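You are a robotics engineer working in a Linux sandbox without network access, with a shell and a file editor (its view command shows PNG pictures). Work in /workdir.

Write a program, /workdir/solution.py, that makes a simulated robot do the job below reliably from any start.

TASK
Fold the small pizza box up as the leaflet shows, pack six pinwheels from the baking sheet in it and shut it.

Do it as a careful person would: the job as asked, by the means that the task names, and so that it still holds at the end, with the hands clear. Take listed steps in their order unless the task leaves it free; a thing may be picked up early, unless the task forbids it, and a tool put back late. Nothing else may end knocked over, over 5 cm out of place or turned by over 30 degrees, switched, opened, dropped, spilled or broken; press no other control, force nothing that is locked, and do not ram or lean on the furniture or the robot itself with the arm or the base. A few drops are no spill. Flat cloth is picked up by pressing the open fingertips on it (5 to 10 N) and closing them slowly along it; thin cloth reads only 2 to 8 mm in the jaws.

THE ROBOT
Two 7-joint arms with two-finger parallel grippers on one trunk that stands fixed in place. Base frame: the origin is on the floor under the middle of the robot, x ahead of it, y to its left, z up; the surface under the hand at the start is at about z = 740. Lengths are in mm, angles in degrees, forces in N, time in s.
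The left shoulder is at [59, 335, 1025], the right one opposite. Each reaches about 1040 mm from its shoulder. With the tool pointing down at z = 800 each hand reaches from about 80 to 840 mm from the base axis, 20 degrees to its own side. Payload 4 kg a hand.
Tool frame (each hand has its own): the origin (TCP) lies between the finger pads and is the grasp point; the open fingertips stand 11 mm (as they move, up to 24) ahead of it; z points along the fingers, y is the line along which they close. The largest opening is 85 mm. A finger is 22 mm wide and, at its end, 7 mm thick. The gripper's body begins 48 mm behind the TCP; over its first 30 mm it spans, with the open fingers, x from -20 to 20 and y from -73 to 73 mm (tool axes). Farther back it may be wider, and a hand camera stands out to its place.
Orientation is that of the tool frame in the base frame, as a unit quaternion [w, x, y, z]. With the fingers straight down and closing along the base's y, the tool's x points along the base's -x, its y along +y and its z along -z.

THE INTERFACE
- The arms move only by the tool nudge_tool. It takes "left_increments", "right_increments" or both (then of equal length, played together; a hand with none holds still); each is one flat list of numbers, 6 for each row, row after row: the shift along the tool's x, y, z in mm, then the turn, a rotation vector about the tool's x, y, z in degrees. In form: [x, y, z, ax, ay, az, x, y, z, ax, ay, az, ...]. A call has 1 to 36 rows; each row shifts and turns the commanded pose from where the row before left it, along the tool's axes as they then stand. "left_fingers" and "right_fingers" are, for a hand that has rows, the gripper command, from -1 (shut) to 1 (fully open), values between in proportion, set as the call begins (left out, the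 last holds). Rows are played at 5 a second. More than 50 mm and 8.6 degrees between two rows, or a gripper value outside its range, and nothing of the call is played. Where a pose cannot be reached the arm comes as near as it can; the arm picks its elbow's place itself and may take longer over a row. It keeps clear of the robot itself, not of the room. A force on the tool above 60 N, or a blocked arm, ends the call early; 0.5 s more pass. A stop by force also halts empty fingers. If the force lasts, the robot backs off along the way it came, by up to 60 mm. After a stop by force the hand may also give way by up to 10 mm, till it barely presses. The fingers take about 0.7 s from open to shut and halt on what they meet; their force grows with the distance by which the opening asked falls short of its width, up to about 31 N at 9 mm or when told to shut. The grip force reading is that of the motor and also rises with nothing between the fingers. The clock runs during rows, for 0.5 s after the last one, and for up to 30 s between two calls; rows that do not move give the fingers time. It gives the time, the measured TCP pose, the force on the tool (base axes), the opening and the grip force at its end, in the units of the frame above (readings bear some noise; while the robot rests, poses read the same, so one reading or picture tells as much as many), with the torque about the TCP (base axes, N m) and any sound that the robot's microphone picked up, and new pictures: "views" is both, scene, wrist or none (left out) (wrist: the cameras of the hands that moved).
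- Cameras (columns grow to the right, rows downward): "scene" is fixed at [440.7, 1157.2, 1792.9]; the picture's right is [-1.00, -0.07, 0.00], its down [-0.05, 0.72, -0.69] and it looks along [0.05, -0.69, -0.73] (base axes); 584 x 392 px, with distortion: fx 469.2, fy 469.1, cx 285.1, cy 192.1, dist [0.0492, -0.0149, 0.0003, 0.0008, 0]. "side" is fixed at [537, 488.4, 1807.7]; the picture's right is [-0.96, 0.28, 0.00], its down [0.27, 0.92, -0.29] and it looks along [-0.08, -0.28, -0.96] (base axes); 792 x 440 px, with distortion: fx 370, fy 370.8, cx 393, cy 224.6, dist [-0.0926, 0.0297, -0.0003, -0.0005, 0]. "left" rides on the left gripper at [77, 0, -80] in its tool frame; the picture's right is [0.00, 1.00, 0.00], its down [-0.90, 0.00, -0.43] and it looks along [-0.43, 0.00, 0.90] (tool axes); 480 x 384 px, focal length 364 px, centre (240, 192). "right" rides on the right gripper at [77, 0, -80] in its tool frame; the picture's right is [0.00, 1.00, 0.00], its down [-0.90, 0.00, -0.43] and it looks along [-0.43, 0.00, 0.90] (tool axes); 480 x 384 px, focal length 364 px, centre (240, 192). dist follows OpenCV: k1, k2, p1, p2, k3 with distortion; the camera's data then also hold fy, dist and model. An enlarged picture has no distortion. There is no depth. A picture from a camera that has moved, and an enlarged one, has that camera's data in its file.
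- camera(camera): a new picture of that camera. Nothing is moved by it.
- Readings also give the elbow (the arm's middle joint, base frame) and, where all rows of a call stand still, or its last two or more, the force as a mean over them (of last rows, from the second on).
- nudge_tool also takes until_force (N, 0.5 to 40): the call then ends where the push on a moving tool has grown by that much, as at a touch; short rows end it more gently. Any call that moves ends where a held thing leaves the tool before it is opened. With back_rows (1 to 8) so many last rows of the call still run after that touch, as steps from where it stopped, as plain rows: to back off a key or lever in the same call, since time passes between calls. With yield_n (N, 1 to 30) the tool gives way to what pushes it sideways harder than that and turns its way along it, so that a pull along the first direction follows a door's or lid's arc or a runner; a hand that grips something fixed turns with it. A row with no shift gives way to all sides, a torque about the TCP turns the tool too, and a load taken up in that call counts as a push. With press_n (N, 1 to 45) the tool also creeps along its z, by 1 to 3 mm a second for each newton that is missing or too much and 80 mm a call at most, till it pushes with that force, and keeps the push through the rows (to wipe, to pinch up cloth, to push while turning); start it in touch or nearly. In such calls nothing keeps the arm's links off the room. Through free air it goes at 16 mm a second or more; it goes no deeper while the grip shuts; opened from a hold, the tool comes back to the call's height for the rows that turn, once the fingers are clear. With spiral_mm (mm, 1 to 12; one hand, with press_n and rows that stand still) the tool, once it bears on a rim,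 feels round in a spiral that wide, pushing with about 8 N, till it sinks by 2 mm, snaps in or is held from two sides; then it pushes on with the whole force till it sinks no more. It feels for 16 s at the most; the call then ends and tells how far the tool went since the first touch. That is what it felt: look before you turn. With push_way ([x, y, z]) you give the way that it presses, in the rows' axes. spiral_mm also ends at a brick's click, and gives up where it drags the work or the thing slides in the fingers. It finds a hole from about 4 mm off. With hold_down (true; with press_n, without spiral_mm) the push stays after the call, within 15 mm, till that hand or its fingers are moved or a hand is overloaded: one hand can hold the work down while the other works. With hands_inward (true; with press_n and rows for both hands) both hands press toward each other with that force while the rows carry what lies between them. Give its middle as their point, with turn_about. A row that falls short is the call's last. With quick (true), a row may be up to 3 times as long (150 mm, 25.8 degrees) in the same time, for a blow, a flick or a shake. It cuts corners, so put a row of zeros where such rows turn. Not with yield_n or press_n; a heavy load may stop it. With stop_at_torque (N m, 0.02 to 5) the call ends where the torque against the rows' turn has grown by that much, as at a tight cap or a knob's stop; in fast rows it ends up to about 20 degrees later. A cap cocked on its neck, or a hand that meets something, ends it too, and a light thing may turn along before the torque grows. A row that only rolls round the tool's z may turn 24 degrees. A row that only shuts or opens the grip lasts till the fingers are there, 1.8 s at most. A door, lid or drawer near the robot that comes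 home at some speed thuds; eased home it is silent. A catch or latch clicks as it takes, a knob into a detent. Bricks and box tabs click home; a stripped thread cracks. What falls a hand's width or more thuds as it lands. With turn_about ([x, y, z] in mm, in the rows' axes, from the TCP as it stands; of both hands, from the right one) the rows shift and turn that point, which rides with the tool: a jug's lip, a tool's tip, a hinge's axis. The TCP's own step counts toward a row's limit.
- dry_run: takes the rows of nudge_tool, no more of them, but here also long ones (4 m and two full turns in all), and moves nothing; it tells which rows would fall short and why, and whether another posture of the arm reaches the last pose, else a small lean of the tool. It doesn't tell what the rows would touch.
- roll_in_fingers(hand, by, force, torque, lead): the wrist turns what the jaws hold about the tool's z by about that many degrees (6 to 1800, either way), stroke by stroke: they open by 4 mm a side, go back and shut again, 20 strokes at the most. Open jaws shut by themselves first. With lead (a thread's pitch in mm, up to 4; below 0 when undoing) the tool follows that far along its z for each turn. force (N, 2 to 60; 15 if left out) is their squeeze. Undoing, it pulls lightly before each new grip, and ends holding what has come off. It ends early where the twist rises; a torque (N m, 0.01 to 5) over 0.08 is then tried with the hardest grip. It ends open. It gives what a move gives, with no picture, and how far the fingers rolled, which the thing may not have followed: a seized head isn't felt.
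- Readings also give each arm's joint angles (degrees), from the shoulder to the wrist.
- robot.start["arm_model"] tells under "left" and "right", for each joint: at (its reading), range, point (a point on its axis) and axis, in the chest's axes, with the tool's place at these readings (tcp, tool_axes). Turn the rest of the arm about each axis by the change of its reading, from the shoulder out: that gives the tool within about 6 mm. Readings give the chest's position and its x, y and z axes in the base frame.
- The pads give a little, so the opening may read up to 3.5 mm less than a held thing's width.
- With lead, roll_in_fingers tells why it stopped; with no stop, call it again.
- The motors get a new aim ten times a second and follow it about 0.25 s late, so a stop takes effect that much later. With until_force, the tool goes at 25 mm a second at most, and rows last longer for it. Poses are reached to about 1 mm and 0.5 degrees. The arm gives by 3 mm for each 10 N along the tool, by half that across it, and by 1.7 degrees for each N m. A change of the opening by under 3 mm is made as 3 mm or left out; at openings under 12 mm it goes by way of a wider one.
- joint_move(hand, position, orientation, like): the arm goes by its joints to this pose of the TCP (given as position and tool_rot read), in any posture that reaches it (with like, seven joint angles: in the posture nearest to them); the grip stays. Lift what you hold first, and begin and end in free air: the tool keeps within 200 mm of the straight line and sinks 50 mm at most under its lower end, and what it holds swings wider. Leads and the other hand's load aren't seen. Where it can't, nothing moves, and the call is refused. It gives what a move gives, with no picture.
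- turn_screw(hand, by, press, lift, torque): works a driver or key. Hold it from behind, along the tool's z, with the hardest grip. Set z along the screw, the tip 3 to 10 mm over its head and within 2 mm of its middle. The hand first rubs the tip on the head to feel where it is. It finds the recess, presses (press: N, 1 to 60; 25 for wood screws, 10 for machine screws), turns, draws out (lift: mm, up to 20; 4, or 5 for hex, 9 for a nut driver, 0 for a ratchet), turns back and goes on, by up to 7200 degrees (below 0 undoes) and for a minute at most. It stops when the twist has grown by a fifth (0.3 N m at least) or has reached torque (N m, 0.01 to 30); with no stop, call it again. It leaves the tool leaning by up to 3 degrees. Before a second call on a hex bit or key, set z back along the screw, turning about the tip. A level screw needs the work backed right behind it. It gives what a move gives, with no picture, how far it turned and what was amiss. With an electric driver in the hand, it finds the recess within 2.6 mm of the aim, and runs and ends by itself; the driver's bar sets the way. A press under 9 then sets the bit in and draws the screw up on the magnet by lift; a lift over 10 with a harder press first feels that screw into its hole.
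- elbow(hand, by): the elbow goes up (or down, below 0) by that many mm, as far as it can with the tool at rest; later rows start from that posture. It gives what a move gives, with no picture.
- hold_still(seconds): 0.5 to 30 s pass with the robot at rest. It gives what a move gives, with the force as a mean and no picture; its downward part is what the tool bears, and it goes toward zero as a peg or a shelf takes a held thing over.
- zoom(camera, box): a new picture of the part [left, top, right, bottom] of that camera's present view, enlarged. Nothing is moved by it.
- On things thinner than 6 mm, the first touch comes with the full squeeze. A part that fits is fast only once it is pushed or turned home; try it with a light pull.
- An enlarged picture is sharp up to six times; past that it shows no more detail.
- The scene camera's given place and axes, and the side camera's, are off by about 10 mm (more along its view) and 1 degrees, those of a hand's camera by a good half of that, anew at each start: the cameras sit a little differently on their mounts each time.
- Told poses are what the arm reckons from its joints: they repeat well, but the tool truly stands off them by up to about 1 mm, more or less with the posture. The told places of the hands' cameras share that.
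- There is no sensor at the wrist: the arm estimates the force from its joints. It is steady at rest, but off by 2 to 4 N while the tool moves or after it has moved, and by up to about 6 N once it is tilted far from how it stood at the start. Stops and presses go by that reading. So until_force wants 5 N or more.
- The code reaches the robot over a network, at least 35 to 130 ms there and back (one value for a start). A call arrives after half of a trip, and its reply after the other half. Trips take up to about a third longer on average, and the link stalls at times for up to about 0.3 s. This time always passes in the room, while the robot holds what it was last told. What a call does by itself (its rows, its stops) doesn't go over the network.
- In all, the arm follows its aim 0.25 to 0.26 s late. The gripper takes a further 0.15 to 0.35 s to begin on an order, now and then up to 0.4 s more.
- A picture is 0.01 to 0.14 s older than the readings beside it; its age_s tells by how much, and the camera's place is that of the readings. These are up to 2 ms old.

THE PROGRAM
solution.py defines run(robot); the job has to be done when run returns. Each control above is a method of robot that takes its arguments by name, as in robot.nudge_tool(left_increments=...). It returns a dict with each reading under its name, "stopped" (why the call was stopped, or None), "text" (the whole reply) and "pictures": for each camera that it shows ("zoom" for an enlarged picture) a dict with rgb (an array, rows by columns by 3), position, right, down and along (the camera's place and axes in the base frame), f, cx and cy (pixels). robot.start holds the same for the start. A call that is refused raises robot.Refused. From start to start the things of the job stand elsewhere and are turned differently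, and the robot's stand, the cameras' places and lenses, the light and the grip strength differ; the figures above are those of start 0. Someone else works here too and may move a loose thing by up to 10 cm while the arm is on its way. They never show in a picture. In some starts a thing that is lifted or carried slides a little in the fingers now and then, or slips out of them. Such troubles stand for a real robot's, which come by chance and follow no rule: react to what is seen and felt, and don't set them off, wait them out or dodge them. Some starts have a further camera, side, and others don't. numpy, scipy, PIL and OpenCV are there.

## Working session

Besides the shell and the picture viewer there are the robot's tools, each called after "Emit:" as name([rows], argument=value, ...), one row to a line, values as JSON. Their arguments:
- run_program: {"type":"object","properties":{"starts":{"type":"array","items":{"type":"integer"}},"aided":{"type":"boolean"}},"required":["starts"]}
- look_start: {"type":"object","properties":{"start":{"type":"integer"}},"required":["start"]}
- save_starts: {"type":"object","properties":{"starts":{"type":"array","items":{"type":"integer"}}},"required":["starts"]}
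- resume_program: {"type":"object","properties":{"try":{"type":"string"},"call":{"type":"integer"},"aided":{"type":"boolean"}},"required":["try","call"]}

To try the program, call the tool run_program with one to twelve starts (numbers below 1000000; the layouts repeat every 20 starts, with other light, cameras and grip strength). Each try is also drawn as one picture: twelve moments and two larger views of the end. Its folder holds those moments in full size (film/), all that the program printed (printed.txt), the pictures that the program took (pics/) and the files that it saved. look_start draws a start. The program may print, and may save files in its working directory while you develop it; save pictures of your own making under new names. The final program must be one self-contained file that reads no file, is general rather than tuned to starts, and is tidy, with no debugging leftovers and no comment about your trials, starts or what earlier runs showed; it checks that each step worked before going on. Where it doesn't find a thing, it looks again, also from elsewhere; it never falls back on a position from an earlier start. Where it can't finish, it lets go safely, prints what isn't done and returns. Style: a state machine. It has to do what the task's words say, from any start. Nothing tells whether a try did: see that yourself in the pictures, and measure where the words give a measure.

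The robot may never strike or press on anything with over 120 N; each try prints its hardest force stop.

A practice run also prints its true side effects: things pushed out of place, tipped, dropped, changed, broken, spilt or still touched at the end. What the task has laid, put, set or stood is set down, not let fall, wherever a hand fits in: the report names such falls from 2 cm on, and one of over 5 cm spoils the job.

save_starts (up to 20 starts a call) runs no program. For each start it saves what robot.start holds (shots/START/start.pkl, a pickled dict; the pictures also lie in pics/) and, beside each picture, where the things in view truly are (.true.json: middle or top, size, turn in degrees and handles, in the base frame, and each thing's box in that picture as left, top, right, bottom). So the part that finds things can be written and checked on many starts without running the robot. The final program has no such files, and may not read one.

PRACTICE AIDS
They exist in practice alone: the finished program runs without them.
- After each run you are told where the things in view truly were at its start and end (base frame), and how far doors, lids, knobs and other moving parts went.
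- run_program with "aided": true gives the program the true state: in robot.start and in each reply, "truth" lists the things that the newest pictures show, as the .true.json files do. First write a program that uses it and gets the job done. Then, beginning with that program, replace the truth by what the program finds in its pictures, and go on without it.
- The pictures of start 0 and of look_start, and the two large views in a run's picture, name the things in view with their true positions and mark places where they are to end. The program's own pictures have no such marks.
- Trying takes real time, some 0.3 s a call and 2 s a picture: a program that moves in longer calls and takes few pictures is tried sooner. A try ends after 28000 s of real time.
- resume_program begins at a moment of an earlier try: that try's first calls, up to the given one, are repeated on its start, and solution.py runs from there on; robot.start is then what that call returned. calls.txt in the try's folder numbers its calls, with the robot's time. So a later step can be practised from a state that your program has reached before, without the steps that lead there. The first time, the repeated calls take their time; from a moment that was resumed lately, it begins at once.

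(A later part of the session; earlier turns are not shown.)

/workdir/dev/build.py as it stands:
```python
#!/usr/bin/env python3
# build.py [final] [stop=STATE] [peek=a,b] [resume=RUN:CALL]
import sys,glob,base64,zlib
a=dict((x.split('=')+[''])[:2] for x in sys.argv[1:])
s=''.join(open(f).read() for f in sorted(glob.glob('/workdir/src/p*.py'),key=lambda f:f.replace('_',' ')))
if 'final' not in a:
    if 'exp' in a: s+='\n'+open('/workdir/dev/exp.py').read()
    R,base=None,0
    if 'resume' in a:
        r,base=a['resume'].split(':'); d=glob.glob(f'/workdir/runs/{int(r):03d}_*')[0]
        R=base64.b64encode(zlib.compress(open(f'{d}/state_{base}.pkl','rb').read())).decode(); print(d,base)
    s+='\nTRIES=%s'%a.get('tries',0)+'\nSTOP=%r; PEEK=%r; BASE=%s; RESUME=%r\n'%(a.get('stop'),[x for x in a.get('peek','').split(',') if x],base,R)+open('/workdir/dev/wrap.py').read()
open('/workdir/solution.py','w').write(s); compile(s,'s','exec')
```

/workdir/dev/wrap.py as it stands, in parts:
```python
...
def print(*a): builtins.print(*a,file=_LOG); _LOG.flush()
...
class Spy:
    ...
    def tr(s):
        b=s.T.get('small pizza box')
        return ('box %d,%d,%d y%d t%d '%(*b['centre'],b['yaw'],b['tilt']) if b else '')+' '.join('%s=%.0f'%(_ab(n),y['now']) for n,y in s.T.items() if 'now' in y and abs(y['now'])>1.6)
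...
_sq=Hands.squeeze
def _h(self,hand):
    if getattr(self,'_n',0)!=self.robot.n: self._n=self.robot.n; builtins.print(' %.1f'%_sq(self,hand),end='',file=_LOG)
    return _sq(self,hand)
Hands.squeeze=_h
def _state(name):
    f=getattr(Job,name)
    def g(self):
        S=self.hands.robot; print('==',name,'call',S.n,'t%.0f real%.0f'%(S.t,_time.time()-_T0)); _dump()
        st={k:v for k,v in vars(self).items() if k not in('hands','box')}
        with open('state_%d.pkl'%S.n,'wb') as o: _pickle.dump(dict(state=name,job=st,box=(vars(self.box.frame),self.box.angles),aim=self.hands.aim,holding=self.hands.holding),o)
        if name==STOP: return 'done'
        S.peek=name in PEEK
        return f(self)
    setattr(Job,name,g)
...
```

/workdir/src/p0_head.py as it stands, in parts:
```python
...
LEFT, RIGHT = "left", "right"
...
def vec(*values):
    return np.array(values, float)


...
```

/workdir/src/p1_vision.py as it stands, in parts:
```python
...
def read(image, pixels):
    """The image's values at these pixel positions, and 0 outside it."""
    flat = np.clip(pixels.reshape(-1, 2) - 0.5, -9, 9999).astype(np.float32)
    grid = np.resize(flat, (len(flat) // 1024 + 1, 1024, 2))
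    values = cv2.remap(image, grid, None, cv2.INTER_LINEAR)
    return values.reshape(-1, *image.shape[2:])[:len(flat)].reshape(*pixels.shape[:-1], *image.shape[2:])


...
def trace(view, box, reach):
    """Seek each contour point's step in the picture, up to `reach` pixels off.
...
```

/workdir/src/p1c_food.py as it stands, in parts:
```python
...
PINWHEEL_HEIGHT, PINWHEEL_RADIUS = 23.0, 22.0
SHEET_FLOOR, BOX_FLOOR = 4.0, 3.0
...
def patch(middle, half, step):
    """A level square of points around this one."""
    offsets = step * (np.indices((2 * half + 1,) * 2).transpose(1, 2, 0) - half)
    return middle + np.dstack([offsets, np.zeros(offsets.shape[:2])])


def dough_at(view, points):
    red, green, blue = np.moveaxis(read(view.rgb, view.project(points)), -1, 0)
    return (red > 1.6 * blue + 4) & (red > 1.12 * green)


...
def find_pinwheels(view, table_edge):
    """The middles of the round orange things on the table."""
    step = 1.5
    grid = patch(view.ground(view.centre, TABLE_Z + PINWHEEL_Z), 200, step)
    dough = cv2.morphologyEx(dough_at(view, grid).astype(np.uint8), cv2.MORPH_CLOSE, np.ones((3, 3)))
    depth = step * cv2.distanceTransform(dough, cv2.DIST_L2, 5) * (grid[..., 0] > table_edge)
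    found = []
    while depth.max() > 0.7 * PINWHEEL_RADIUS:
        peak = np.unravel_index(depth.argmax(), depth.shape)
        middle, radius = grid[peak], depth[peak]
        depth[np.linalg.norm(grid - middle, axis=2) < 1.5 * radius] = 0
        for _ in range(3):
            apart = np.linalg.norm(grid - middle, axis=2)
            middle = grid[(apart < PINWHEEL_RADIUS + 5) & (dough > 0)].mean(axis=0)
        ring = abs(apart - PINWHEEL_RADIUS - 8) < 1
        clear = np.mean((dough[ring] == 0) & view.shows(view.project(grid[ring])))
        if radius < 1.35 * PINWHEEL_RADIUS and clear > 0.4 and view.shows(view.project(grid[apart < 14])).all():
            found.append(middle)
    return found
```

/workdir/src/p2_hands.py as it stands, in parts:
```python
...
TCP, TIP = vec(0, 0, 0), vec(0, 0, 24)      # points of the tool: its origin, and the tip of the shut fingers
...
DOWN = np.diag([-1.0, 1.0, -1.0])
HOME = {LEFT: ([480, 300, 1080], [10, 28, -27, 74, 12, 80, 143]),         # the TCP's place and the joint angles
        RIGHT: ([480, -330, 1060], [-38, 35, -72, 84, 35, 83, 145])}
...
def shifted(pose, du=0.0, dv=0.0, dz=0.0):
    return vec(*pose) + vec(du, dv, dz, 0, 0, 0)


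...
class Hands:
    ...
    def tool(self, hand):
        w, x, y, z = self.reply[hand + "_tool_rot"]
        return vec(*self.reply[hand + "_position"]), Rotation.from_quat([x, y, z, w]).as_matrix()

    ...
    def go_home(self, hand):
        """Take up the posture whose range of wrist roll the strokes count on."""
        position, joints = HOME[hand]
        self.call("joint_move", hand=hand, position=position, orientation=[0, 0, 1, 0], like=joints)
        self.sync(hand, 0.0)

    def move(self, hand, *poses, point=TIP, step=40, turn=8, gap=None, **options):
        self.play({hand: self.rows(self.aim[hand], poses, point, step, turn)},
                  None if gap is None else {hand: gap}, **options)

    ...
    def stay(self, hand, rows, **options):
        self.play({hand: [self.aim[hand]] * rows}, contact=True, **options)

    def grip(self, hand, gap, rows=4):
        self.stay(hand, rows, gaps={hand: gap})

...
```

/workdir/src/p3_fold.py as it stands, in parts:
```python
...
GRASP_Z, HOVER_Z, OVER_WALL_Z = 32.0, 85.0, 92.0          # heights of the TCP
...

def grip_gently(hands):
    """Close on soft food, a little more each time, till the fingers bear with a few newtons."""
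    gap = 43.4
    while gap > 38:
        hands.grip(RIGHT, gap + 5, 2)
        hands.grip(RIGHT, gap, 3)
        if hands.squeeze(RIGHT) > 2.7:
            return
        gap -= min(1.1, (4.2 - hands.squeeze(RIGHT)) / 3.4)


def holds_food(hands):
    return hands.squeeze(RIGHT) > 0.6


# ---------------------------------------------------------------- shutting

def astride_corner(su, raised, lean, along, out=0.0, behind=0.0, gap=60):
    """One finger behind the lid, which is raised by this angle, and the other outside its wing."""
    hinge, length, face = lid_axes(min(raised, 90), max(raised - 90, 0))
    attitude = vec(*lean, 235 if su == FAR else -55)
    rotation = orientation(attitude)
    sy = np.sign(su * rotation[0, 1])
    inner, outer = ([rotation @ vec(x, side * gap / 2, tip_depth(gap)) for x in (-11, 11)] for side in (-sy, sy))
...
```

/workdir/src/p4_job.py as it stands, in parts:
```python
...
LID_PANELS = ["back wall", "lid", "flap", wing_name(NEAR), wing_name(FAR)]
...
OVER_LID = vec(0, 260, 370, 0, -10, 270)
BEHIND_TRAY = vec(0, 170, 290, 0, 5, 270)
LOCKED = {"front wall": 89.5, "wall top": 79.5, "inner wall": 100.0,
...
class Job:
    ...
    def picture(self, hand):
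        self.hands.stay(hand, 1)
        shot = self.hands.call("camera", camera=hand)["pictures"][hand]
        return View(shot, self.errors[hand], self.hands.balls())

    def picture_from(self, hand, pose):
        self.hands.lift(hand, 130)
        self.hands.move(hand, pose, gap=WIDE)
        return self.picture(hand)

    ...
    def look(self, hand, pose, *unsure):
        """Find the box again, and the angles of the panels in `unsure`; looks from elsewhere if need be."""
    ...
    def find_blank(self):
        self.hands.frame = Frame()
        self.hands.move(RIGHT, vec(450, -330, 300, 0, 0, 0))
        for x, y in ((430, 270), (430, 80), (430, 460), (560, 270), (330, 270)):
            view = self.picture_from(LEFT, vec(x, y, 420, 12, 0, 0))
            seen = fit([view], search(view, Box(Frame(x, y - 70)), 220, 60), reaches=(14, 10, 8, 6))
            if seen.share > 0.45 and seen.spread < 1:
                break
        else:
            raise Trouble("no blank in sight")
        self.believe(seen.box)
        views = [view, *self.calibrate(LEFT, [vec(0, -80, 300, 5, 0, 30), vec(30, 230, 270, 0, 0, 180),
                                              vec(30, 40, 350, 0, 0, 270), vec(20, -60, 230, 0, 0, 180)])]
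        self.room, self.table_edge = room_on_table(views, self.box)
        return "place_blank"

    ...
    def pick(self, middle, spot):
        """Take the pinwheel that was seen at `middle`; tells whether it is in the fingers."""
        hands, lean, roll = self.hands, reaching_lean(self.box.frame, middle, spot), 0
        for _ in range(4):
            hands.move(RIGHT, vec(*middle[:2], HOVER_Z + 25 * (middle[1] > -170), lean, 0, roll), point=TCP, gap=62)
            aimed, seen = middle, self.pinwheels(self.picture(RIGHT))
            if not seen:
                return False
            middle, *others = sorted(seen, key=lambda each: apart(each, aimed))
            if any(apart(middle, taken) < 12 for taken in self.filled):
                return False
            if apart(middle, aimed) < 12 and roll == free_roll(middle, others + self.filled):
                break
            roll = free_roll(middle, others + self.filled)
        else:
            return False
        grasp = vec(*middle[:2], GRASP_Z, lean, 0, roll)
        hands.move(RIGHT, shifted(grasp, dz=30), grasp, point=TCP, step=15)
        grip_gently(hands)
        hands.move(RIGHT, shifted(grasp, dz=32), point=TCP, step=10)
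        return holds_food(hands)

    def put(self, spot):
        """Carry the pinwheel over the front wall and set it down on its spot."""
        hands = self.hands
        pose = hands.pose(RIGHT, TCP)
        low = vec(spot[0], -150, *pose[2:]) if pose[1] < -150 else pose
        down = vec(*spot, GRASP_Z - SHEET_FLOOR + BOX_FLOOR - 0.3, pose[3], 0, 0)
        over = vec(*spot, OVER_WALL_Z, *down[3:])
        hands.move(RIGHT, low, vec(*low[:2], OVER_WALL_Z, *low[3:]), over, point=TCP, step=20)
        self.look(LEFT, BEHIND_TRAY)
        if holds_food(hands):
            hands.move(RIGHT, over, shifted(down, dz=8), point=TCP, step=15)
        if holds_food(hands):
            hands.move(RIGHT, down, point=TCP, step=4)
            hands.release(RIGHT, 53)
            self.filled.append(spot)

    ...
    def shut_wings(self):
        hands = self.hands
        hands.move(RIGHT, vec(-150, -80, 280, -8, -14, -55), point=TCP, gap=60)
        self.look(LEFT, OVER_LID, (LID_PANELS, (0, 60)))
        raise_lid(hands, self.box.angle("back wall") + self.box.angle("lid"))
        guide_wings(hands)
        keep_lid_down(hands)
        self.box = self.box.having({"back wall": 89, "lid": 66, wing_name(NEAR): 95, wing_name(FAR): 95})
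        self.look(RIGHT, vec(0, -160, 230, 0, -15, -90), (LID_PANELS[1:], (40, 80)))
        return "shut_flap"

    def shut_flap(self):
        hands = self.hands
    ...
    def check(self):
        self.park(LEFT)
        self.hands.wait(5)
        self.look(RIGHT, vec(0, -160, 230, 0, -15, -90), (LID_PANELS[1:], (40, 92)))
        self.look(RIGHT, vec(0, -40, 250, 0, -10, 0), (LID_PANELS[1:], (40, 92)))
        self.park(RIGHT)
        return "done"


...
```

```bash
cd /workdir && python3 - <<'E'
def sub(p,a,b):
    s=open(p).read(); assert s.count(a)==1,(p,a,s.count(a)); open(p,'w').write(s.replace(a,b))
sub('src/p1c_food.py','clear > 0.4 and','clear > 0.45 and')
s=open('src/p3_fold.py').read()
a=s.index('def grip_gently'); b=s.index('# ---------------------------------------------------------------- shutting')
s=s[:a]+'''def grip_gently(hands):
    """Close on soft food, a hair more each time, till the fingers just bear on it."""
    gap = 44.2
    while gap > 37:
        hands.grip(RIGHT, gap, 3)
        squeeze = hands.squeeze(RIGHT)
        if squeeze > 0.7:
            hands.stay(RIGHT, 1)
            squeeze = (squeeze + hands.squeeze(RIGHT)) / 2
        if squeeze >= 1.2:
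            return
        hands.grip(RIGHT, gap + 5, 1)
        gap -= 0.3 if squeeze > 0.6 else 0.55


def shows_held(view, hands):
    """Whether the right camera's picture shows a pinwheel between the fingers."""
    position, rotation = hands.tool(RIGHT)
    top = position + patch(vec(-4, 0, GRASP_Z - SHEET_FLOOR - PINWHEEL_HEIGHT), 6, 2.0) @ rotation.T
    return dough_at(view, top).mean() > 0.85


'''+s[b:]
open('src/p3_fold.py','w').write(s)
sub('src/p2_hands.py','LEFT: ([480, 300, 1080], [10, 28, -27, 74, 12, 80, 143]), ','LEFT: ([480, 170, 1080], [3, 26, -32, 76, 14, 82, 145]),  ')
sub('src/p4_job.py','''        self.hands.move(RIGHT, vec(450, -330, 300, 0, 0, 0))
''','''        self.hands.go_home(RIGHT)
        self.hands.go_home(LEFT)
''')
sub('src/p4_job.py','''        return holds_food(hands)

''','''        return self.holds_food()

    def holds_food(self):
        return shows_held(self.picture(RIGHT), self.hands)

''')
sub('src/p4_job.py','''        if holds_food(hands):
            hands.move(RIGHT, over, shifted(down, dz=8), point=TCP, step=15)
        if holds_food(hands):
            hands.move(RIGHT, down, point=TCP, step=4)
''','''        if self.holds_food():
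            hands.move(RIGHT, over, shifted(down, dz=8), point=TCP, step=15)
            hands.move(RIGHT, down, point=TCP, step=4)
''')
sub('src/p4_job.py','''        self.look(RIGHT, vec(0, -160, 230, 0, -15, -90), (LID_PANELS[1:], (40, 80)))
        return "shut_flap"
''','''        self.look(RIGHT, vec(0, -160, 230, 0, -15, -90), (LID_PANELS[1:], (40, 80)))
        self.picture_from(RIGHT, FROM_FRONT)
        return "shut_flap"
''')
sub('src/p4_job.py','''        self.look(RIGHT, vec(0, -160, 230, 0, -15, -90), (LID_PANELS[1:], (40, 92)))
        self.look(RIGHT, vec(0, -40, 250, 0, -10, 0), (LID_PANELS[1:], (40, 92)))
''','''        self.picture_from(RIGHT, FROM_NEAR)
        self.picture_from(RIGHT, FROM_FRONT)
''')
sub('src/p4_job.py','''BEHIND_TRAY = ''','''FROM_NEAR, FROM_FRONT = vec(-110, -20, 220, -15, 0, 0), vec(0, -150, 190, 0, -20, -270)
BEHIND_TRAY = ''')
sub('dev/wrap.py','''def _state(name):''','''_sh=shows_held
def shows_held(view,hands):
    r=_sh(view,hands); builtins.print(' H' if r else ' -h',end='',file=_LOG); return r
def _state(name):''')
sub('dev/wrap.py',"""    if getattr(self,'_n',0)!=self.robot.n: self._n=self.robot.n; builtins.print(' %.1f'%_sq(self,hand),end='',file=_LOG)
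""","""    if _sq(self,hand)>2.6: builtins.print(' f%.1f'%_sq(self,hand),end='',file=_LOG)
""")
E
cat > dev/brief.sh <<'E'
#!/bin/bash
# brief.sh [n runs] [tail lines]: states and troubles of the newest runs
for d in $(ls -d /workdir/runs/* | tail -${1:-1}); do echo "## $d"; grep -o "== [a-z_]* call [0-9]*" $d/log.txt | awk '{printf "%s:%s ",substr($2,1,3) substr($2,length($2)-3),$4}'; echo; grep -n -E "^[a-z_ ]*: |Trace|Error|Not done" $d/log.txt | cut -c1-150; tail -${2:-3} $d/log.txt | cut -c1-150; done
E
chmod +x dev/brief.sh; python3 dev/build.py tries=2
```

```text
(no output)
```

Emit:
run_program(starts=[0,2,12,15], aided=true)

```text
start 0: the program ran to its end; ended at 508 s after 260 calls; force stops 0; side effects: none; picture: runs/063_start0/film.png
truly, at the start (base frame, mm): small pizza box middle [429.0, 259.0, 741.0], turned 9.0 degrees; pinwheel middle [538.0, -51.0, 755.0], turned 8.0 degrees; small pizza box inside top [429.0, 260.0, 743.0], turned 9.0 degrees; pinwheel middle [683.0, -155.0, 755.0], turned 129.0 degrees; pinwheel middle [614.0, -192.0, 755.0], turned 73.0 degrees; pinwheel middle [645.0, -84.0, 755.0], turned 19.0 degrees; pinwheel middle [607.0, -14.0, 755.0], turned 126.0 degrees; pinwheel middle [576.0, -121.0, 755.0], turned -148.0 degrees; small pizza box right side middle [549.0, 277.0, 741.0], turned to 0.0 degrees (shut 90.0, open 0.0); small pizza box front wall middle [448.0, 134.0, 741.0], turned to -0.0 degrees (shut 90.0, open 0.0); small pizza box right front ear middle [568.0, 151.0, 741.0], turned to -0.0 degrees (shut 90.0, open 0.0); small pizza box wall top middle [453.0, 106.0, 741.0], turned to -0.0 degrees (shut 90.0, open 0.0); small pizza box inner wall middle [457.0, 79.0, 741.0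], turned to 0.0 degrees (shut 90.0, open 0.0); small pizza box back wall middle [410.0, 384.0, 741.0], turned to -0.0 degrees (shut 90.0, open 0.0); small pizza box right back ear middle [530.0, 401.0, 741.0], turned to 0.0 degrees (shut 90.0, open 0.0); small pizza box left side middle [310.0, 241.0, 741.0], turned to 0.0 degrees (shut 90.0, open 0.0)
truly, at the end (base frame, mm): small pizza box middle [461.0, 233.0, 742.0], turned 2.0 degrees; pinwheel middle [538.0, -51.0, 755.0], turned 8.0 degrees; small pizza box inside top [461.0, 235.0, 743.0], turned 2.0 degrees; pinwheel middle [683.0, -155.0, 755.0], turned 129.0 degrees; pinwheel middle [614.0, -192.0, 755.0], turned 73.0 degrees; pinwheel middle [645.0, -84.0, 755.0], turned 19.0 degrees; pinwheel middle [607.0, -14.0, 755.0], turned 126.0 degrees; pinwheel middle [576.0, -121.0, 755.0], turned -148.0 degrees; small pizza box wall top middle [465.0, 135.0, 792.0], turned to 71.4 degrees (shut 90.0, open 0.0); small pizza box inner wall middle [464.0, 139.0, 769.0], turned to 107.3 degrees (shut 90.0, open 0.0); small pizza box front wall middle [465.0, 132.0, 766.0], turned to 89.8 degrees (shut 90.0, open 0.0); small pizza box right front ear middle [532.0, 137.0, 767.0], turned to 89.6 degrees (shut 90.0, open 0.0); small pizza box right side middle [558.0, 237.0, 766.0], turned to 88.4 degrees (shut 90.0, open 0.0); small pizza box left front ear middle [397.0, 132.0, 767.0], turned to 89.6 degrees (shut 90.0, open 0.0); small pizza box right back ear middle [555.0, 362.0, 766.0], turned to -3.8 degrees (shut 90.0, open 0.0); small pizza box left side middle [364.0, 230.0, 766.0], turned to 88.4 degrees (shut 90.0, open 0.0)
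truly, parts that move: small pizza box right side turns from 90 (shut) to 0 (open) degrees: 0 at the start, 0 to 141.9 on the way, 88.4 at the end; small pizza box front wall turns from 90 (shut) to 0 (open) degrees: -0 at the start, -0.1 to 92.4 on the way, 89.8 at the end; small pizza box right front ear turns from 90 (shut) to 0 (open) degrees: -0 at the start, -16.1 to 135.3 on the way, 89.6 at the end; small pizza box wall top turns from 90 (shut) to 0 (open) degrees: -0 at the start, -0 to 96.9 on the way, 71.4 at the end; small pizza box inner wall turns from 90 (shut) to 0 (open) degrees: 0 at the start, 0 to 114.6 on the way, 107.3 at the end; small pizza box back wall turns from 90 (shut) to 0 (open) degrees: -0 at the start, -0 to -0 on the way, -0 at the end; small pizza box right back ear turns from 90 (shut) to 0 (open) degrees: 0 at the start, -16 to 0 on the way, -3.8 at the end; small pizza box left side turns from 90 (shut) to 0 (open) degrees: 0 at the start, 0 to 140.9 on the way, 88.4 at the end

start 2: the program ran to its end; ended at 77 s after 44 calls; force stops 0; side effects: none; picture: runs/063_start2/film.png
truly, at the start (base frame, mm): small pizza box middle [546.0, 216.0, 741.0], turned 30.0 degrees; pinwheel middle [683.0, -251.0, 755.0], turned -59.0 degrees; small pizza box inside top [545.0, 218.0, 743.0], turned 30.0 degrees; pinwheel middle [724.0, -147.0, 755.0], turned 27.0 degrees; pinwheel middle [693.0, -73.0, 755.0], turned -112.0 degrees; pinwheel middle [652.0, -177.0, 755.0], turned -167.0 degrees; pinwheel middle [621.0, -104.0, 755.0], turned -56.0 degrees; pinwheel middle [755.0, -220.0, 755.0], turned -178.0 degrees; small pizza box left side middle [441.0, 156.0, 741.0], turned to 0.0 degrees (shut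 90.0, open 0.0); small pizza box back wall middle [484.0, 326.0, 741.0], turned to -0.0 degrees (shut 90.0, open 0.0); small pizza box left back ear middle [379.0, 266.0, 741.0], turned to 0.0 degrees (shut 90.0, open 0.0); small pizza box front wall middle [609.0, 106.0, 741.0], turned to -0.0 degrees (shut 90.0, open 0.0); small pizza box right side middle [651.0, 276.0, 741.0], turned to 0.0 degrees (shut 90.0, open 0.0); small pizza box left front ear middle [504.0, 46.0, 741.0], turned to 0.0 degrees (shut 90.0, open 0.0); small pizza box wall top middle [622.0, 82.0, 741.0], turned to -0.0 degrees (shut 90.0, open 0.0); small pizza box right back ear middle [589.0, 385.0, 741.0], turned to 0.0 degrees (shut 90.0, open 0.0)
truly, at the end (base frame, mm): small pizza box middle [595.0, 165.0, 742.0], turned 24.0 degrees; pinwheel middle [684.0, -252.0, 755.0], turned -59.0 degrees; small pizza box inside top [594.0, 166.0, 743.0], turned 24.0 degrees; pinwheel middle [724.0, -148.0, 755.0], turned 27.0 degrees; pinwheel middle [693.0, -74.0, 755.0], turned -112.0 degrees; pinwheel middle [653.0, -179.0, 755.0], turned -167.0 degrees; pinwheel middle [621.0, -105.0, 755.0], turned -56.0 degrees; pinwheel middle [756.0, -222.0, 755.0], turned -178.0 degrees; small pizza box lid flap middle [449.0, 498.0, 741.0], turned to 0.0 degrees (shut 90.0, open 0.0); small pizza box left lid wing middle [392.0, 349.0, 742.0], turned to 0.0 degrees (shut 90.0, open 0.0); small pizza box lid middle [496.0, 391.0, 741.0], turned to 0.0 degrees (shut 90.0, open 0.0); small pizza box left back ear middle [434.0, 231.0, 742.0], turned to 0.0 degrees (shut 90.0, open 0.0); small pizza box right lid wing middle [596.0, 439.0, 742.0], turned to 0.0 degrees (shut 90.0, open 0.0); small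 pizza box back wall middle [544.0, 280.0, 741.0], turned to 0.0 degrees (shut 90.0, open 0.0); baking sheet middle [689.0, -163.0, 744.0], turned -157.0 degrees; small pizza box right back ear middle [655.0, 328.0, 742.0], turned to 0.0 degrees (shut 90.0, open 0.0)
truly, parts that move: small pizza box left side turns from 90 (shut) to 0 (open) degrees: 0 at the start, 0 to 0 on the way, 0 at the end; small pizza box back wall turns from 90 (shut) to 0 (open) degrees: -0 at the start, -0 to -0 on the way, 0 at the end; small pizza box left back ear turns from 90 (shut) to 0 (open) degrees: 0 at the start, 0 to 0 on the way, 0 at the end; small pizza box front wall turns from 90 (shut) to 0 (open) degrees: -0 at the start, -0 to -0 on the way, -0 at the end; small pizza box right side turns from 90 (shut) to 0 (open) degrees: 0 at the start, 0 to 0 on the way, 0 at the end; small pizza box left front ear turns from 90 (shut) to 0 (open) degrees: 0 at the start, 0 to 0 on the way, 0 at the end; small pizza box wall top turns from 90 (shut) to 0 (open) degrees: -0 at the start, -0 to -0 on the way, 0 at the end; small pizza box right back ear turns from 90 (shut) to 0 (open) degrees: 0 at the start, 0 to 0 on the way, 0 at the end

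start 12: the program ran to its end; ended at 515 s after 251 calls; force stops 0; side effects: none; picture: runs/063_start12/film.png
truly, at the start (base frame, mm): small pizza box middle [331.0, 171.0, 741.0], turned 4.0 degrees; pinwheel middle [397.0, -261.0, 755.0], turned 149.0 degrees; small pizza box inside top [331.0, 173.0, 743.0], turned 4.0 degrees; pinwheel middle [499.0, -215.0, 755.0], turned -157.0 degrees; pinwheel middle [426.0, -186.0, 755.0], turned -101.0 degrees; pinwheel middle [440.0, -364.0, 755.0], turned 138.0 degrees; pinwheel middle [469.0, -289.0, 755.0], turned -18.0 degrees; pinwheel middle [367.0, -335.0, 755.0], turned -104.0 degrees; small pizza box right front ear middle [460.0, 52.0, 741.0], turned to -0.0 degrees (shut 90.0, open 0.0); small pizza box right side middle [452.0, 179.0, 741.0], turned to 0.0 degrees (shut 90.0, open 0.0); small pizza box front wall middle [339.0, 45.0, 741.0], turned to -0.0 degrees (shut 90.0, open 0.0); small pizza box wall top middle [341.0, 17.0, 741.0], turned to -0.0 degrees (shut 90.0, open 0.0); small pizza box inner wall middle [343.0, -10.0, 741.0], turned to 0.0 degrees (shut 90.0, open 0.0); baking sheet middle [433.0, -275.0, 744.0], turned 158.0 degrees; pizza box leaflet middle [745.0, 107.0, 873.0], turned -78.0 degrees; box of yellow cornmeal middle [835.0, -380.0, 825.0], turned -100.0 degrees
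truly, at the end (base frame, mm): small pizza box middle [415.0, 200.0, 742.0], turned 2.0 degrees; pinwheel middle [397.0, -261.0, 755.0], turned 149.0 degrees; small pizza box inside top [415.0, 201.0, 743.0], turned 2.0 degrees; pinwheel middle [499.0, -215.0, 755.0], turned -157.0 degrees; pinwheel middle [426.0, -186.0, 755.0], turned -101.0 degrees; pinwheel middle [440.0, -364.0, 755.0], turned 138.0 degrees; pinwheel middle [469.0, -289.0, 755.0], turned -18.0 degrees; pinwheel middle [367.0, -335.0, 755.0], turned -104.0 degrees; small pizza box wall top middle [419.0, 101.0, 792.0], turned to 71.7 degrees (shut 90.0, open 0.0); small pizza box inner wall middle [419.0, 105.0, 769.0], turned to 107.0 degrees (shut 90.0, open 0.0); small pizza box front wall middle [420.0, 98.0, 766.0], turned to 89.8 degrees (shut 90.0, open 0.0); small pizza box right side middle [513.0, 204.0, 766.0], turned to 88.4 degrees (shut 90.0, open 0.0); small pizza box left front ear middle [352.0, 99.0, 767.0], turned to 89.6 degrees (shut 90.0, open 0.0); small pizza box right front ear middle [487.0, 104.0, 767.0], turned to 89.6 degrees (shut 90.0, open 0.0); small pizza box right back ear middle [508.0, 329.0, 766.0], turned to -0.7 degrees (shut 90.0, open 0.0); small pizza box left side middle [318.0, 196.0, 766.0], turned to 88.4 degrees (shut 90.0, open 0.0)
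truly, parts that move: small pizza box right front ear turns from 90 (shut) to 0 (open) degrees: -0 at the start, -12.5 to 135.6 on the way, 89.6 at the end; small pizza box right side turns from 90 (shut) to 0 (open) degrees: 0 at the start, 0 to 140.5 on the way, 88.4 at the end; small pizza box front wall turns from 90 (shut) to 0 (open) degrees: -0 at the start, -0.1 to 92.7 on the way, 89.8 at the end; small pizza box wall top turns from 90 (shut) to 0 (open) degrees: -0 at the start, -0 to 96.7 on the way, 71.7 at the end; small pizza box inner wall turns from 90 (shut) to 0 (open) degrees: 0 at the start, 0 to 117.2 on the way, 107 at the end; small pizza box right back ear turns from 90 (shut) to 0 (open) degrees: 0 at the start, -12.4 to 0 on the way, -0.7 at the end; small pizza box back wall turns from 90 (shut) to 0 (open) degrees: -0 at the start, -0 to -0 on the way, 0 at the end; small pizza box left front ear turns from 90 (shut) to 0 (open) degrees: -0 at the start, -17.8 to 138.5 on the way, 89.6 at the end

start 15: the program ran to its end; ended at 499 s after 249 calls; force stops 0; side effects: none; picture: runs/063_start15/film.png
truly, at the start (base frame, mm): small pizza box middle [395.0, 308.0, 741.0], turned -28.0 degrees; pinwheel middle [453.0, -199.0, 755.0], turned 94.0 degrees; small pizza box inside top [396.0, 309.0, 743.0], turned -28.0 degrees; pinwheel middle [567.0, -62.0, 755.0], turned -145.0 degrees; pinwheel middle [526.0, -166.0, 755.0], turned -62.0 degrees; pinwheel middle [421.0, -128.0, 755.0], turned -148.0 degrees; pinwheel middle [599.0, -133.0, 755.0], turned 159.0 degrees; pinwheel middle [494.0, -95.0, 755.0], turned 105.0 degrees; baking sheet middle [510.0, -131.0, 744.0], turned 114.0 degrees; small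 pizza box right front ear middle [441.0, 138.0, 741.0], turned to -0.0 degrees (shut 90.0, open 0.0); small pizza box front wall middle [335.0, 196.0, 741.0], turned to -0.0 degrees (shut 90.0, open 0.0); small pizza box wall top middle [322.0, 172.0, 741.0], turned to -0.0 degrees (shut 90.0, open 0.0); small pizza box right side middle [502.0, 250.0, 741.0], turned to 0.0 degrees (shut 90.0, open 0.0); small pizza box inner wall middle [309.0, 148.0, 741.0], turned to 0.0 degrees (shut 90.0, open 0.0); small pizza box left front ear middle [228.0, 253.0, 741.0], turned to -0.0 degrees (shut 90.0, open 0.0); box of yellow cornmeal middle [885.0, -230.0, 825.0], turned -100.0 degrees
truly, at the end (base frame, mm): small pizza box middle [466.0, 261.0, 742.0], turned -3.0 degrees; pinwheel middle [453.0, -199.0, 755.0], turned 94.0 degrees; small pizza box inside top [466.0, 263.0, 743.0], turned -3.0 degrees; pinwheel middle [567.0, -62.0, 755.0], turned -145.0 degrees; pinwheel middle [526.0, -166.0, 755.0], turned -62.0 degrees; pinwheel middle [421.0, -128.0, 755.0], turned -148.0 degrees; pinwheel middle [599.0, -133.0, 755.0], turned 159.0 degrees; pinwheel middle [494.0, -95.0, 755.0], turned 105.0 degrees; small pizza box inner wall middle [460.0, 151.0, 799.0], turned to 64.5 degrees (shut 90.0, open 0.0); small pizza box wall top middle [459.0, 130.0, 784.0], turned to 33.6 degrees (shut 90.0, open 0.0); small pizza box right front ear middle [531.0, 155.0, 770.0], turned to 82.1 degrees (shut 90.0, open 0.0); small pizza box front wall middle [460.0, 145.0, 761.0], turned to 53.4 degrees (shut 90.0, open 0.0); small pizza box left front ear middle [390.0, 163.0, 770.0], turned to 82.1 degrees (shut 90.0, open 0.0); small pizza box right side middle [565.0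, 256.0, 766.0], turned to 82.7 degrees (shut 90.0, open 0.0); small pizza box left side middle [366.0, 266.0, 766.0], turned to 82.7 degrees (shut 90.0, open 0.0); small pizza box right back ear middle [572.0, 381.0, 766.0], turned to -0.8 degrees (shut 90.0, open 0.0)
truly, parts that move: small pizza box right front ear turns from 90 (shut) to 0 (open) degrees: -0 at the start, -12.5 to 136.1 on the way, 82.1 at the end; small pizza box front wall turns from 90 (shut) to 0 (open) degrees: -0 at the start, -0 to 93.5 on the way, 53.4 at the end; small pizza box wall top turns from 90 (shut) to 0 (open) degrees: -0 at the start, -0 to 98.5 on the way, 33.6 at the end; small pizza box right side turns from 90 (shut) to 0 (open) degrees: 0 at the start, 0 to 140.5 on the way, 82.7 at the end; small pizza box inner wall turns from 90 (shut) to 0 (open) degrees: 0 at the start, -1.2 to 110.5 on the way, 64.5 at the end; small pizza box left front ear turns from 90 (shut) to 0 (open) degrees: -0 at the start, -14.8 to 135.4 on the way, 82.1 at the end; small pizza box right back ear turns from 90 (shut) to 0 (open) degrees: 0 at the start, -12.5 to 0 on the way, -0.8 at the end; small pizza box left side turns from 90 (shut) to 0 (open) degrees: 0 at the start, 0 to 141.7 on the way, 82.7 at the end
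```

```bash
cd /workdir && dev/brief.sh 4 1; cat runs/063_start2/log.txt | cut -c1-140 | head -24
```

```text
## /workdir/runs/063_start0
finlank:0 plalank:17 calight:55 folides:65 folears:139 folwall:169 folwall:242 
29:fold_front_wall: the tabs did not click home
34:fold_front_wall: the box could not be made out
35:Not done: fold front wall and the steps after it.
end call 260 t508 real670
## /workdir/runs/063_start12
finlank:0 plalank:17 calight:29 folides:39 folears:101 folwall:131 folwall:204 
25:fold_front_wall: the tabs did not click home
29:fold_front_wall: the tabs did not click home
30:Not done: fold front wall and the steps after it.
end call 251 t514 real726
## /workdir/runs/063_start15
finlank:0 plalank:17 calight:55 folides:65 folears:127 folwall:157 folwall:216 
28:fold_front_wall: the inner wall did not go down
32:fold_front_wall: the inner wall did not go down
33:Not done: fold front wall and the steps after it.
end call 249 t499 real699
## /workdir/runs/063_start2
finlank:0 plalank:17 plalank:35 
6:place_blank: the left hand felt nothing under it
9:place_blank: the left hand felt nothing under it
10:Not done: place blank and the steps after it.
end call 44 t77 real70
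== find_blank call 0 t0 real0
 cal left [  3.81   1.1  -13.74  -0.39  -0.2    0.09  -0.05] 545.6 214.1 29.6 d(-0 -2 -0)
== place_blank call 17 t25 real22
 v5 c20 l 1.00 0.29 545.3 214.3 29.7 d(-1 -2 -0)
 v6 c29 l 1.00 0.27 591.0 164.3 27.0 d(-0 -2 -0)
place_blank: the left hand felt nothing under it
== place_blank call 35 t57 real55
 v7 c38 l 1.00 0.31 592.8 163.3 25.3 d(-0 -3 0)
place_blank: the left hand felt nothing under it
Not done: place blank and the steps after it.
end call 44 t77 real70
```

```bash
cd /workdir && sed -n '30,44p' runs/063_start2/trace.txt | cut -c1-170; sed -n '20,34p' runs/063_start0/log.txt | cut -c1-130
```

```text
30 nudge t47 l tip -100.1 367.4 109.0 F -1 0 1 g0.0 f24 e1 j-2,32,32,108,-16,67,-75  box 591,166,741 y27 t0  
31 nudge t48 l tip -99.9 366.8 10.9 F 0 1 1 g0.0 f24 e1 j-6,44,27,112,-22,53,-70  box 591,166,741 y27 t0  
32 nudge t52 l tip -99.7 367.0 -8.3 F -0 0 1 g0.0 f24 e1 j-6,46,26,112,-24,51,-69  box 591,166,742 y27 t0  
33 nudge t54 l tip -100.0 367.0 -8.2 F -0 1 1 g20.2 f0 e0 j-6,46,26,112,-24,51,-69  box 593,166,742 y25 t0  
34 nudge t56 l tip -101.0 368.4 280.1 F -1 1 0 g20.2 f0 e2 j2,19,36,92,-8,95,-81  box 593,166,742 y25 t0  
35 nudge t57 r tip -323.3 -389.8 296.0 F -1 0 1 g85.3 f0 e1 j-44,32,-75,84,31,87,150  box 593,166,742 y25 t0  
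36 nudge t62 l tip 9.9 61.2 301.4 F -0 0 -1 g85.0 f0 e2 j17,30,11,64,-5,87,-35  box 593,166,742 y25 t0  
37 nudge t63 l tip 9.8 60.7 300.3 F -1 -0 -1 g85.0 f0 e1 j18,30,11,64,-5,87,-35  box 593,166,742 y25 t0  
38 camer t63  box 593,166,742 y25 t0  
39 nudge t67 l tip -100.5 367.6 109.8 F -1 1 0 g0.0 f24 e1 j-2,33,33,106,-16,68,-73  box 593,166,742 y25 t0  
40 nudge t68 l tip -100.7 367.7 11.4 F 0 0 1 g0.0 f24 e1 j-5,45,28,110,-22,54,-68  box 593,166,742 y25 t0  
41 nudge t71 l tip -100.3 367.0 -7.5 F -0 0 1 g0.0 f25 e1 j-6,47,28,110,-24,52,-68  box 593,166,742 y25 t0  
42 nudge t73 l tip -100.3 366.9 -7.5 F -0 0 1 g20.2 f0 e1 j-5,47,28,110,-24,52,-68  box 595,165,742 y24 t0  
43 nudge t76 l tip -100.1 367.5 280.7 F -1 1 -0 g20.2 f0 e1 j2,20,36,90,-8,96,-79  box 595,165,742 y24 t0  
44 nudge t77 r tip -313.1 -397.5 296.0 F -0 0 1 g85.3 f0 e0 j-44,32,-75,84,31,87,150  box 595,165,742 y24 t0  
 v20 c142 r 0.96 0.55 464.1 232.9 2.0 d(-1 -0 0) NFE=0/?
 v21 c154 r 0.96 0.51 464.4 233.1 2.0 d(-1 0 -0) NFE=81/81
 v22 c157 r 0.96 0.51 464.3 233.0 2.0 d(-1 0 0) FFE=-4/-4
 v23 c169 r 0.96 0.51 464.0 232.5 2.1 d(-1 -1 0) FFE=80/79
== fold_front_wall call 169 t325 real391
 v24 c172 r 0.91 0.63 463.6 232.3 2.0 d(-1 -1 0) FW=1/-0 WT=0/?
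 v25 c184 r 0.91 0.64 463.3 233.4 2.1 d(-2 -1 0) FW=2/0 WT=7/?
 v26 c194 r 0.91 0.74 463.3 233.3 2.1 d(-1 -1 0) FW=4/1 WT=53/?
 v27 c206 r 0.94 0.71 463.2 233.4 2.1 d(-1 -1 0) FW=19/18 WT=55/?
fold_front_wall: the tabs did not click home
== fold_front_wall call 242 t476 real624
 v28 c250 r 0.62 2.45 454.3 261.2 2.2 d(-7 28 0) FW=45/90 WT=52/71 IW=-1/107 NS=84/88 FS=83/88 FFE=80/90
 v29 c253 r 0.46 1.26 426.4 277.4 2.2 d(-35 44 0) FW=13/90 WT=82/71 IW=2/107 NS=84/88 FS=82/88 FFE=80/90
 v30 c256 r 0.44 0.62 460.0 228.9 2.1 d(-1 -4 0) FW=18/90 WT=60/71 IW=1/107 FFE=80/90
fold_front_wall: the box could not be made out
```

```bash
cd /workdir && cat > dev/tr.sh <<'E'
#!/bin/bash
# tr.sh RUNDIR from to : trace lines without joints
awk -v a=$2 -v b=$3 '$1>=a && $1<=b' /workdir/runs/$1*/trace.txt | sed -E 's/ j[-0-9,]+ / /g; s/nudge //; s/ +/ /g; s/ tip//; s/\[.the robot.*//; s/ t[0-9]+ / /; s/ t[0-9]+ / /' | cut -c1-${4:-150}
E
chmod +x dev/tr.sh; dev/tr.sh 063_start0 209 241; echo; dev/tr.sh 051_start7 186 207
```

```text
209 r -0.3 -70.1 59.1 F -2 -5 3 g77.3 f3 e2 box 464,234,741 y2 WT=55 FW=85 FS=80 NFE=90 FFE=91 FBE=-4 
210 r -0.3 -72.5 57.2 F -3 -6 2 g63.6 f4 e3 box 464,234,741 y2 WT=52 FW=92 FS=81 NFE=105 FFE=105 FBE=-4 
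211 r -0.6 -76.7 57.0 F -1 -2 2 g62.4 f1 e2 box 464,234,741 y2 WT=52 FW=88 FS=81 NFE=93 FFE=93 FBE=-4 
212 r -0.7 -80.4 56.0 F -4 -7 4 g61.2 f31 e4 box 464,234,741 y2 IW=3 WT=57 FW=83 FS=81 NFE=88 FFE=88 FBE=-4 
213 r -0.3 -85.8 54.7 F -3 -8 5 g60.0 f28 e3 box 464,234,741 y2 IW=3 WT=66 FW=75 FS=81 NFE=86 FFE=86 FBE=-4 
214 r -0.1 -86.2 54.6 F -4 -8 5 g59.5 f28 e4 box 464,234,741 y2 IW=3 WT=66 FW=75 FS=81 NFE=86 FFE=86 FBE=-4 
215 r -0.6 -93.0 51.7 F -5 -9 6 g58.1 f28 e5 box 465,234,741 y2 IW=4 WT=76 FW=65 FS=81 NFE=84 FFE=84 FBE=-4 
216 r -0.6 -82.3 33.2 F -4 -4 14 g52.8 f25 e10 box 465,234,741 y2 IW=44 WT=71 FW=82 FS=92 NFE=104 FFE=104 FBE=-4 
217 r -0.7 -82.4 33.1 F -4 -4 15 g52.3 f30 e10 box 465,234,741 y2 IW=45 WT=70 FW=82 FS=92 NFE=104 FFE=103 FBE=-4 
218 r -0.6 -85.4 29.8 F 0 9 11 g45.6 f29 e14 box 465,234,741 y2 IW=106 WT=21 FW=87 NFE=100 FS=86 FFE=89 FBE=-4 
219 r -0.6 -85.6 29.5 F 1 10 10 g45.6 f28 e14 box 464,234,741 y2 IW=107 WT=21 FW=87 NFE=99 FS=86 FFE=89 FBE=-4 
220 r 0.1 -96.9 20.6 F -8 -25 15 g18.0 f22 e11 box 465,235,741 y2 WT=63 IW=110 FW=91 NFE=91 FFE=91 FS=87 FBE=-4 
221 r 0.7 -96.7 21.5 F 1 -0 1 g12.0 f23 e1 box 465,236,741 y2 WT=66 IW=114 FW=90 NFE=90 FFE=90 FS=88 FBE=-4 
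222 r 0.5 -95.7 21.5 F 2 5 2 g9.6 f31 e3 box 465,236,741 y2 WT=65 IW=115 FW=90 NFE=90 FFE=90 FS=88 FBE=-4 
223 r -0.9 -93.4 23.1 F 1 3 1 g16.8 f1 e5 box 465,236,741 y2 WT=65 IW=102 FW=89 NFE=90 FS=88 FFE=90 FBE=-4 
224 r -1.1 -97.6 21.5 F -0 11 1 g17.5 f4 e3 box 465,236,741 y2 WT=70 IW=104 FW=90 NFE=90 FS=88 FFE=90 FBE=-4 
225 r -1.4 -97.3 21.9 F 0 9 1 g9.6 f31 e4 box 465,235,741 y2 WT=70 IW=110 FW=90 NFE=90 FS=88 FFE=90 FBE=-4 
226 r -1.3 -100.6 23.2 F -1 5 8 g15.6 f30 e8 box 465,234,741 y2 WT=74 IW=106 FW=90 NFE=90 FS=89 FFE=90 FBE=-4 
227 r -1.4 -97.5 21.9 F -1 7 2 g9.1 f31 e3 box 465,234,741 y2 WT=70 IW=110 FW=90 NFE=90 FS=88 FFE=90 FBE=-4 
228 r -1.5 -97.7 21.7 F -1 -0 2 g16.1 f0 e3 box 465,234,741 y2 WT=70 IW=109 FW=90 NFE=90 FS=88 FFE=90 FBE=-4 
229 r 0.6 -100.8 19.3 F -1 6 4 g17.3 f3 e2 box 465,234,741 y2 WT=70 IW=109 FW=90 NFE=90 FFE=90 FS=88 FBE=-4 
230 r 0.9 -98.3 18.9 F 1 10 0 g9.1 f31 e1 box 465,234,741 y2 WT=71 IW=110 FW=90 NFE=90 FFE=90 FS=88 FBE=-4 
231 r 0.7 -101.6 20.0 F -2 5 7 g15.6 f31 e4 box 465,233,741 y2 WT=74 IW=106 FW=90 NFE=90 FFE=90 FS=89 FBE=-4 
232 r 0.7 -98.6 19.0 F -1 9 1 g9.1 f31 e1 box 465,233,741 y2 WT=71 IW=109 FW=90 NFE=90 FFE=90 FS=88 FBE=-4 
233 r 0.9 -98.6 18.8 F -1 1 1 g16.1 f0 e1 box 465,233,741 y2 WT=71 IW=108 FW=90 NFE=90 FFE=90 FS=88 FBE=-4 
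234 r -0.6 -102.4 18.0 F -2 5 0 g16.8 f2 e4 box 465,233,741 y2 WT=72 IW=108 FW=90 NFE=90 FFE=90 FS=88 FBE=-4 
235 r -0.4 -98.8 17.9 F -1 10 1 g9.6 f31 e1 box 465,233,741 y2 WT=72 IW=108 FW=90 NFE=90 FFE=90 FS=88 FBE=-4 
236 r -0.3 -102.1 19.1 F 0 6 5 g15.6 f30 e3 box 465,233,741 y2 WT=74 IW=106 FW=90 NFE=90 FFE=90 FS=89 FBE=-4 
237 r -0.4 -99.4 18.4 F 1 8 2 g9.6 f31 e1 box 465,233,741 y2 WT=71 IW=109 FW=90 NFE=90 FFE=90 FS=88 FBE=-4 
238 r -0.9 -99.6 18.8 F -1 -0 2 g30.0 f0 e1 box 465,233,741 y2 WT=71 IW=108 FW=90 NFE=90 FFE=90 FS=88 FBE=-4 
239 l 23.5 22.6 47.4 F -1 -0 -2 g0.0 f24 e21 box 460,233,742 y2 WT=71 IW=108 FW=90 FFE=90 NFE=90 FS=88 FBE=-4 
240 l 23.3 22.6 279.1 F -3 1 -1 g0.0 f24 e1 box 460,233,742 y2 WT=71 IW=108 FW=90 FFE=90 NFE=90 FS=88 NS=88 
241 r -0.3 -99.3 18.3 F -2 -0 1 g49.9 f0 e1 box 460,233,742 y2 WT=71 IW=108 FW=90 FFE=90 NFE=90 FS=88 NS=88 

186 r -0.0 -83.4 52.2 F -2 -1 1 g49.6 f1 e0 box 447,193,741 y0 WT=59 IW=2 FW=89 FS=81 NFE=99 FFE=99 
187 r -0.0 -89.8 50.1 F -2 -2 4 g35.9 f1 e6 box 447,193,741 y0 WT=64 IW=2 FW=88 FS=83 NFE=98 FFE=98 ['stopped in row 3 (right hand): the held thing le
188 r -0.0 -87.4 49.7 F -3 -7 3 g36.3 f2 e4 box 447,193,741 y0 WT=61 IW=2 FW=92 FS=83 NFE=101 FFE=101 
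189 r 0.1 -88.8 49.0 F -2 -1 3 g36.3 f2 e1 box 447,193,741 y0 WT=63 IW=2 FW=90 FS=83 NFE=100 FFE=100 
190 r 0.1 -86.0 32.3 F -5 -5 11 g37.6 f5 e9 box 447,193,741 y0 WT=94 IW=32 FW=91 FS=91 NFE=94 FFE=94 
191 r 0.5 -90.1 27.8 F -1 -1 -0 g26.0 f7 e6 box 447,193,741 y0 WT=98 IW=43 FW=91 FS=91 FFE=92 NFE=92 ['stopped in row 3 (right hand): the held thing l
192 r 0.4 -89.7 27.9 F -4 -9 9 g26.5 f8 e6 box 447,193,741 y0 WT=98 IW=42 FW=91 FS=91 NFE=92 FFE=92 
193 r 0.6 -93.7 24.1 F -1 -1 7 g27.5 f4 e5 box 447,193,741 y0 WT=99 IW=54 FW=90 FS=91 FFE=91 NFE=91 
194 r 0.8 -95.2 25.0 F -4 -6 8 g23.5 f30 e5 box 447,193,741 y0 WT=91 IW=68 FW=91 FS=91 FFE=93 NFE=93 
195 r 0.6 -96.0 25.5 F -2 -5 8 g22.1 f31 e5 box 447,193,741 y0 WT=84 IW=78 FW=91 FS=91 FFE=93 NFE=93 
196 r 0.8 -99.7 26.5 F -7 -12 10 g11.5 f30 e6 box 448,193,741 y0 WT=70 IW=110 FW=90 FS=91 FFE=90 NFE=90 
197 r 0.9 -98.8 26.2 F -2 -6 5 g10.1 f36 e4 box 448,193,741 y0 WT=69 IW=111 FW=90 FS=91 FFE=90 NFE=90 
198 r 0.7 -96.7 27.3 F -1 2 1 g16.8 f1 e5 box 448,193,741 y0 WT=72 IW=94 FW=89 FS=90 FFE=90 NFE=90 
199 r 0.2 -97.4 20.0 F -1 5 8 g16.8 f3 e2 box 448,193,741 y0 WT=76 IW=94 FW=89 NFE=90 FFE=90 FS=89 
200 r 0.3 -98.8 19.8 F -2 1 8 g9.7 f36 e1 box 448,193,741 y0 WT=70 IW=110 FW=90 NFE=90 FFE=90 FS=88 
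201 r 0.3 -102.3 19.1 F -2 -1 14 g16.0 f36 e3 box 448,193,741 y0 WT=82 IW=99 FW=90 NFE=90 FFE=90 FS=89 ['heard: click, click']
202 r 0.0 -98.9 17.7 F -1 3 4 g9.7 f35 e2 box 448,193,741 y0 WT=81 IW=99 FW=90 NFE=90 FFE=90 FS=89 
203 r -0.0 -98.8 17.4 F -2 0 -0 g30.4 f0 e2 box 448,193,741 y0 WT=81 IW=98 FW=90 NFE=90 FFE=90 FS=89 
204 r 0.1 -99.7 127.0 F -2 1 -0 g30.4 f0 e3 box 448,193,741 y0 FS=89 WT=81 IW=98 FW=90 NS=89 FFE=90 
205 r 0.7 -88.8 226.3 F -1 -1 -1 g85.3 f0 e4 box 448,193,741 y0 FS=89 IW=98 NS=89 FFE=90 WT=81 FW=90 
206 r 0.6 -88.8 226.0 F -1 -1 -1 g85.3 f0 e4 box 448,193,741 y0 FS=89 IW=98 NS=89 FFE=90 WT=81 FW=90 
207 camer box 448,193,741 y0 FS=89 IW=98 NS=89 FFE=90 WT=81 FW=90 
```

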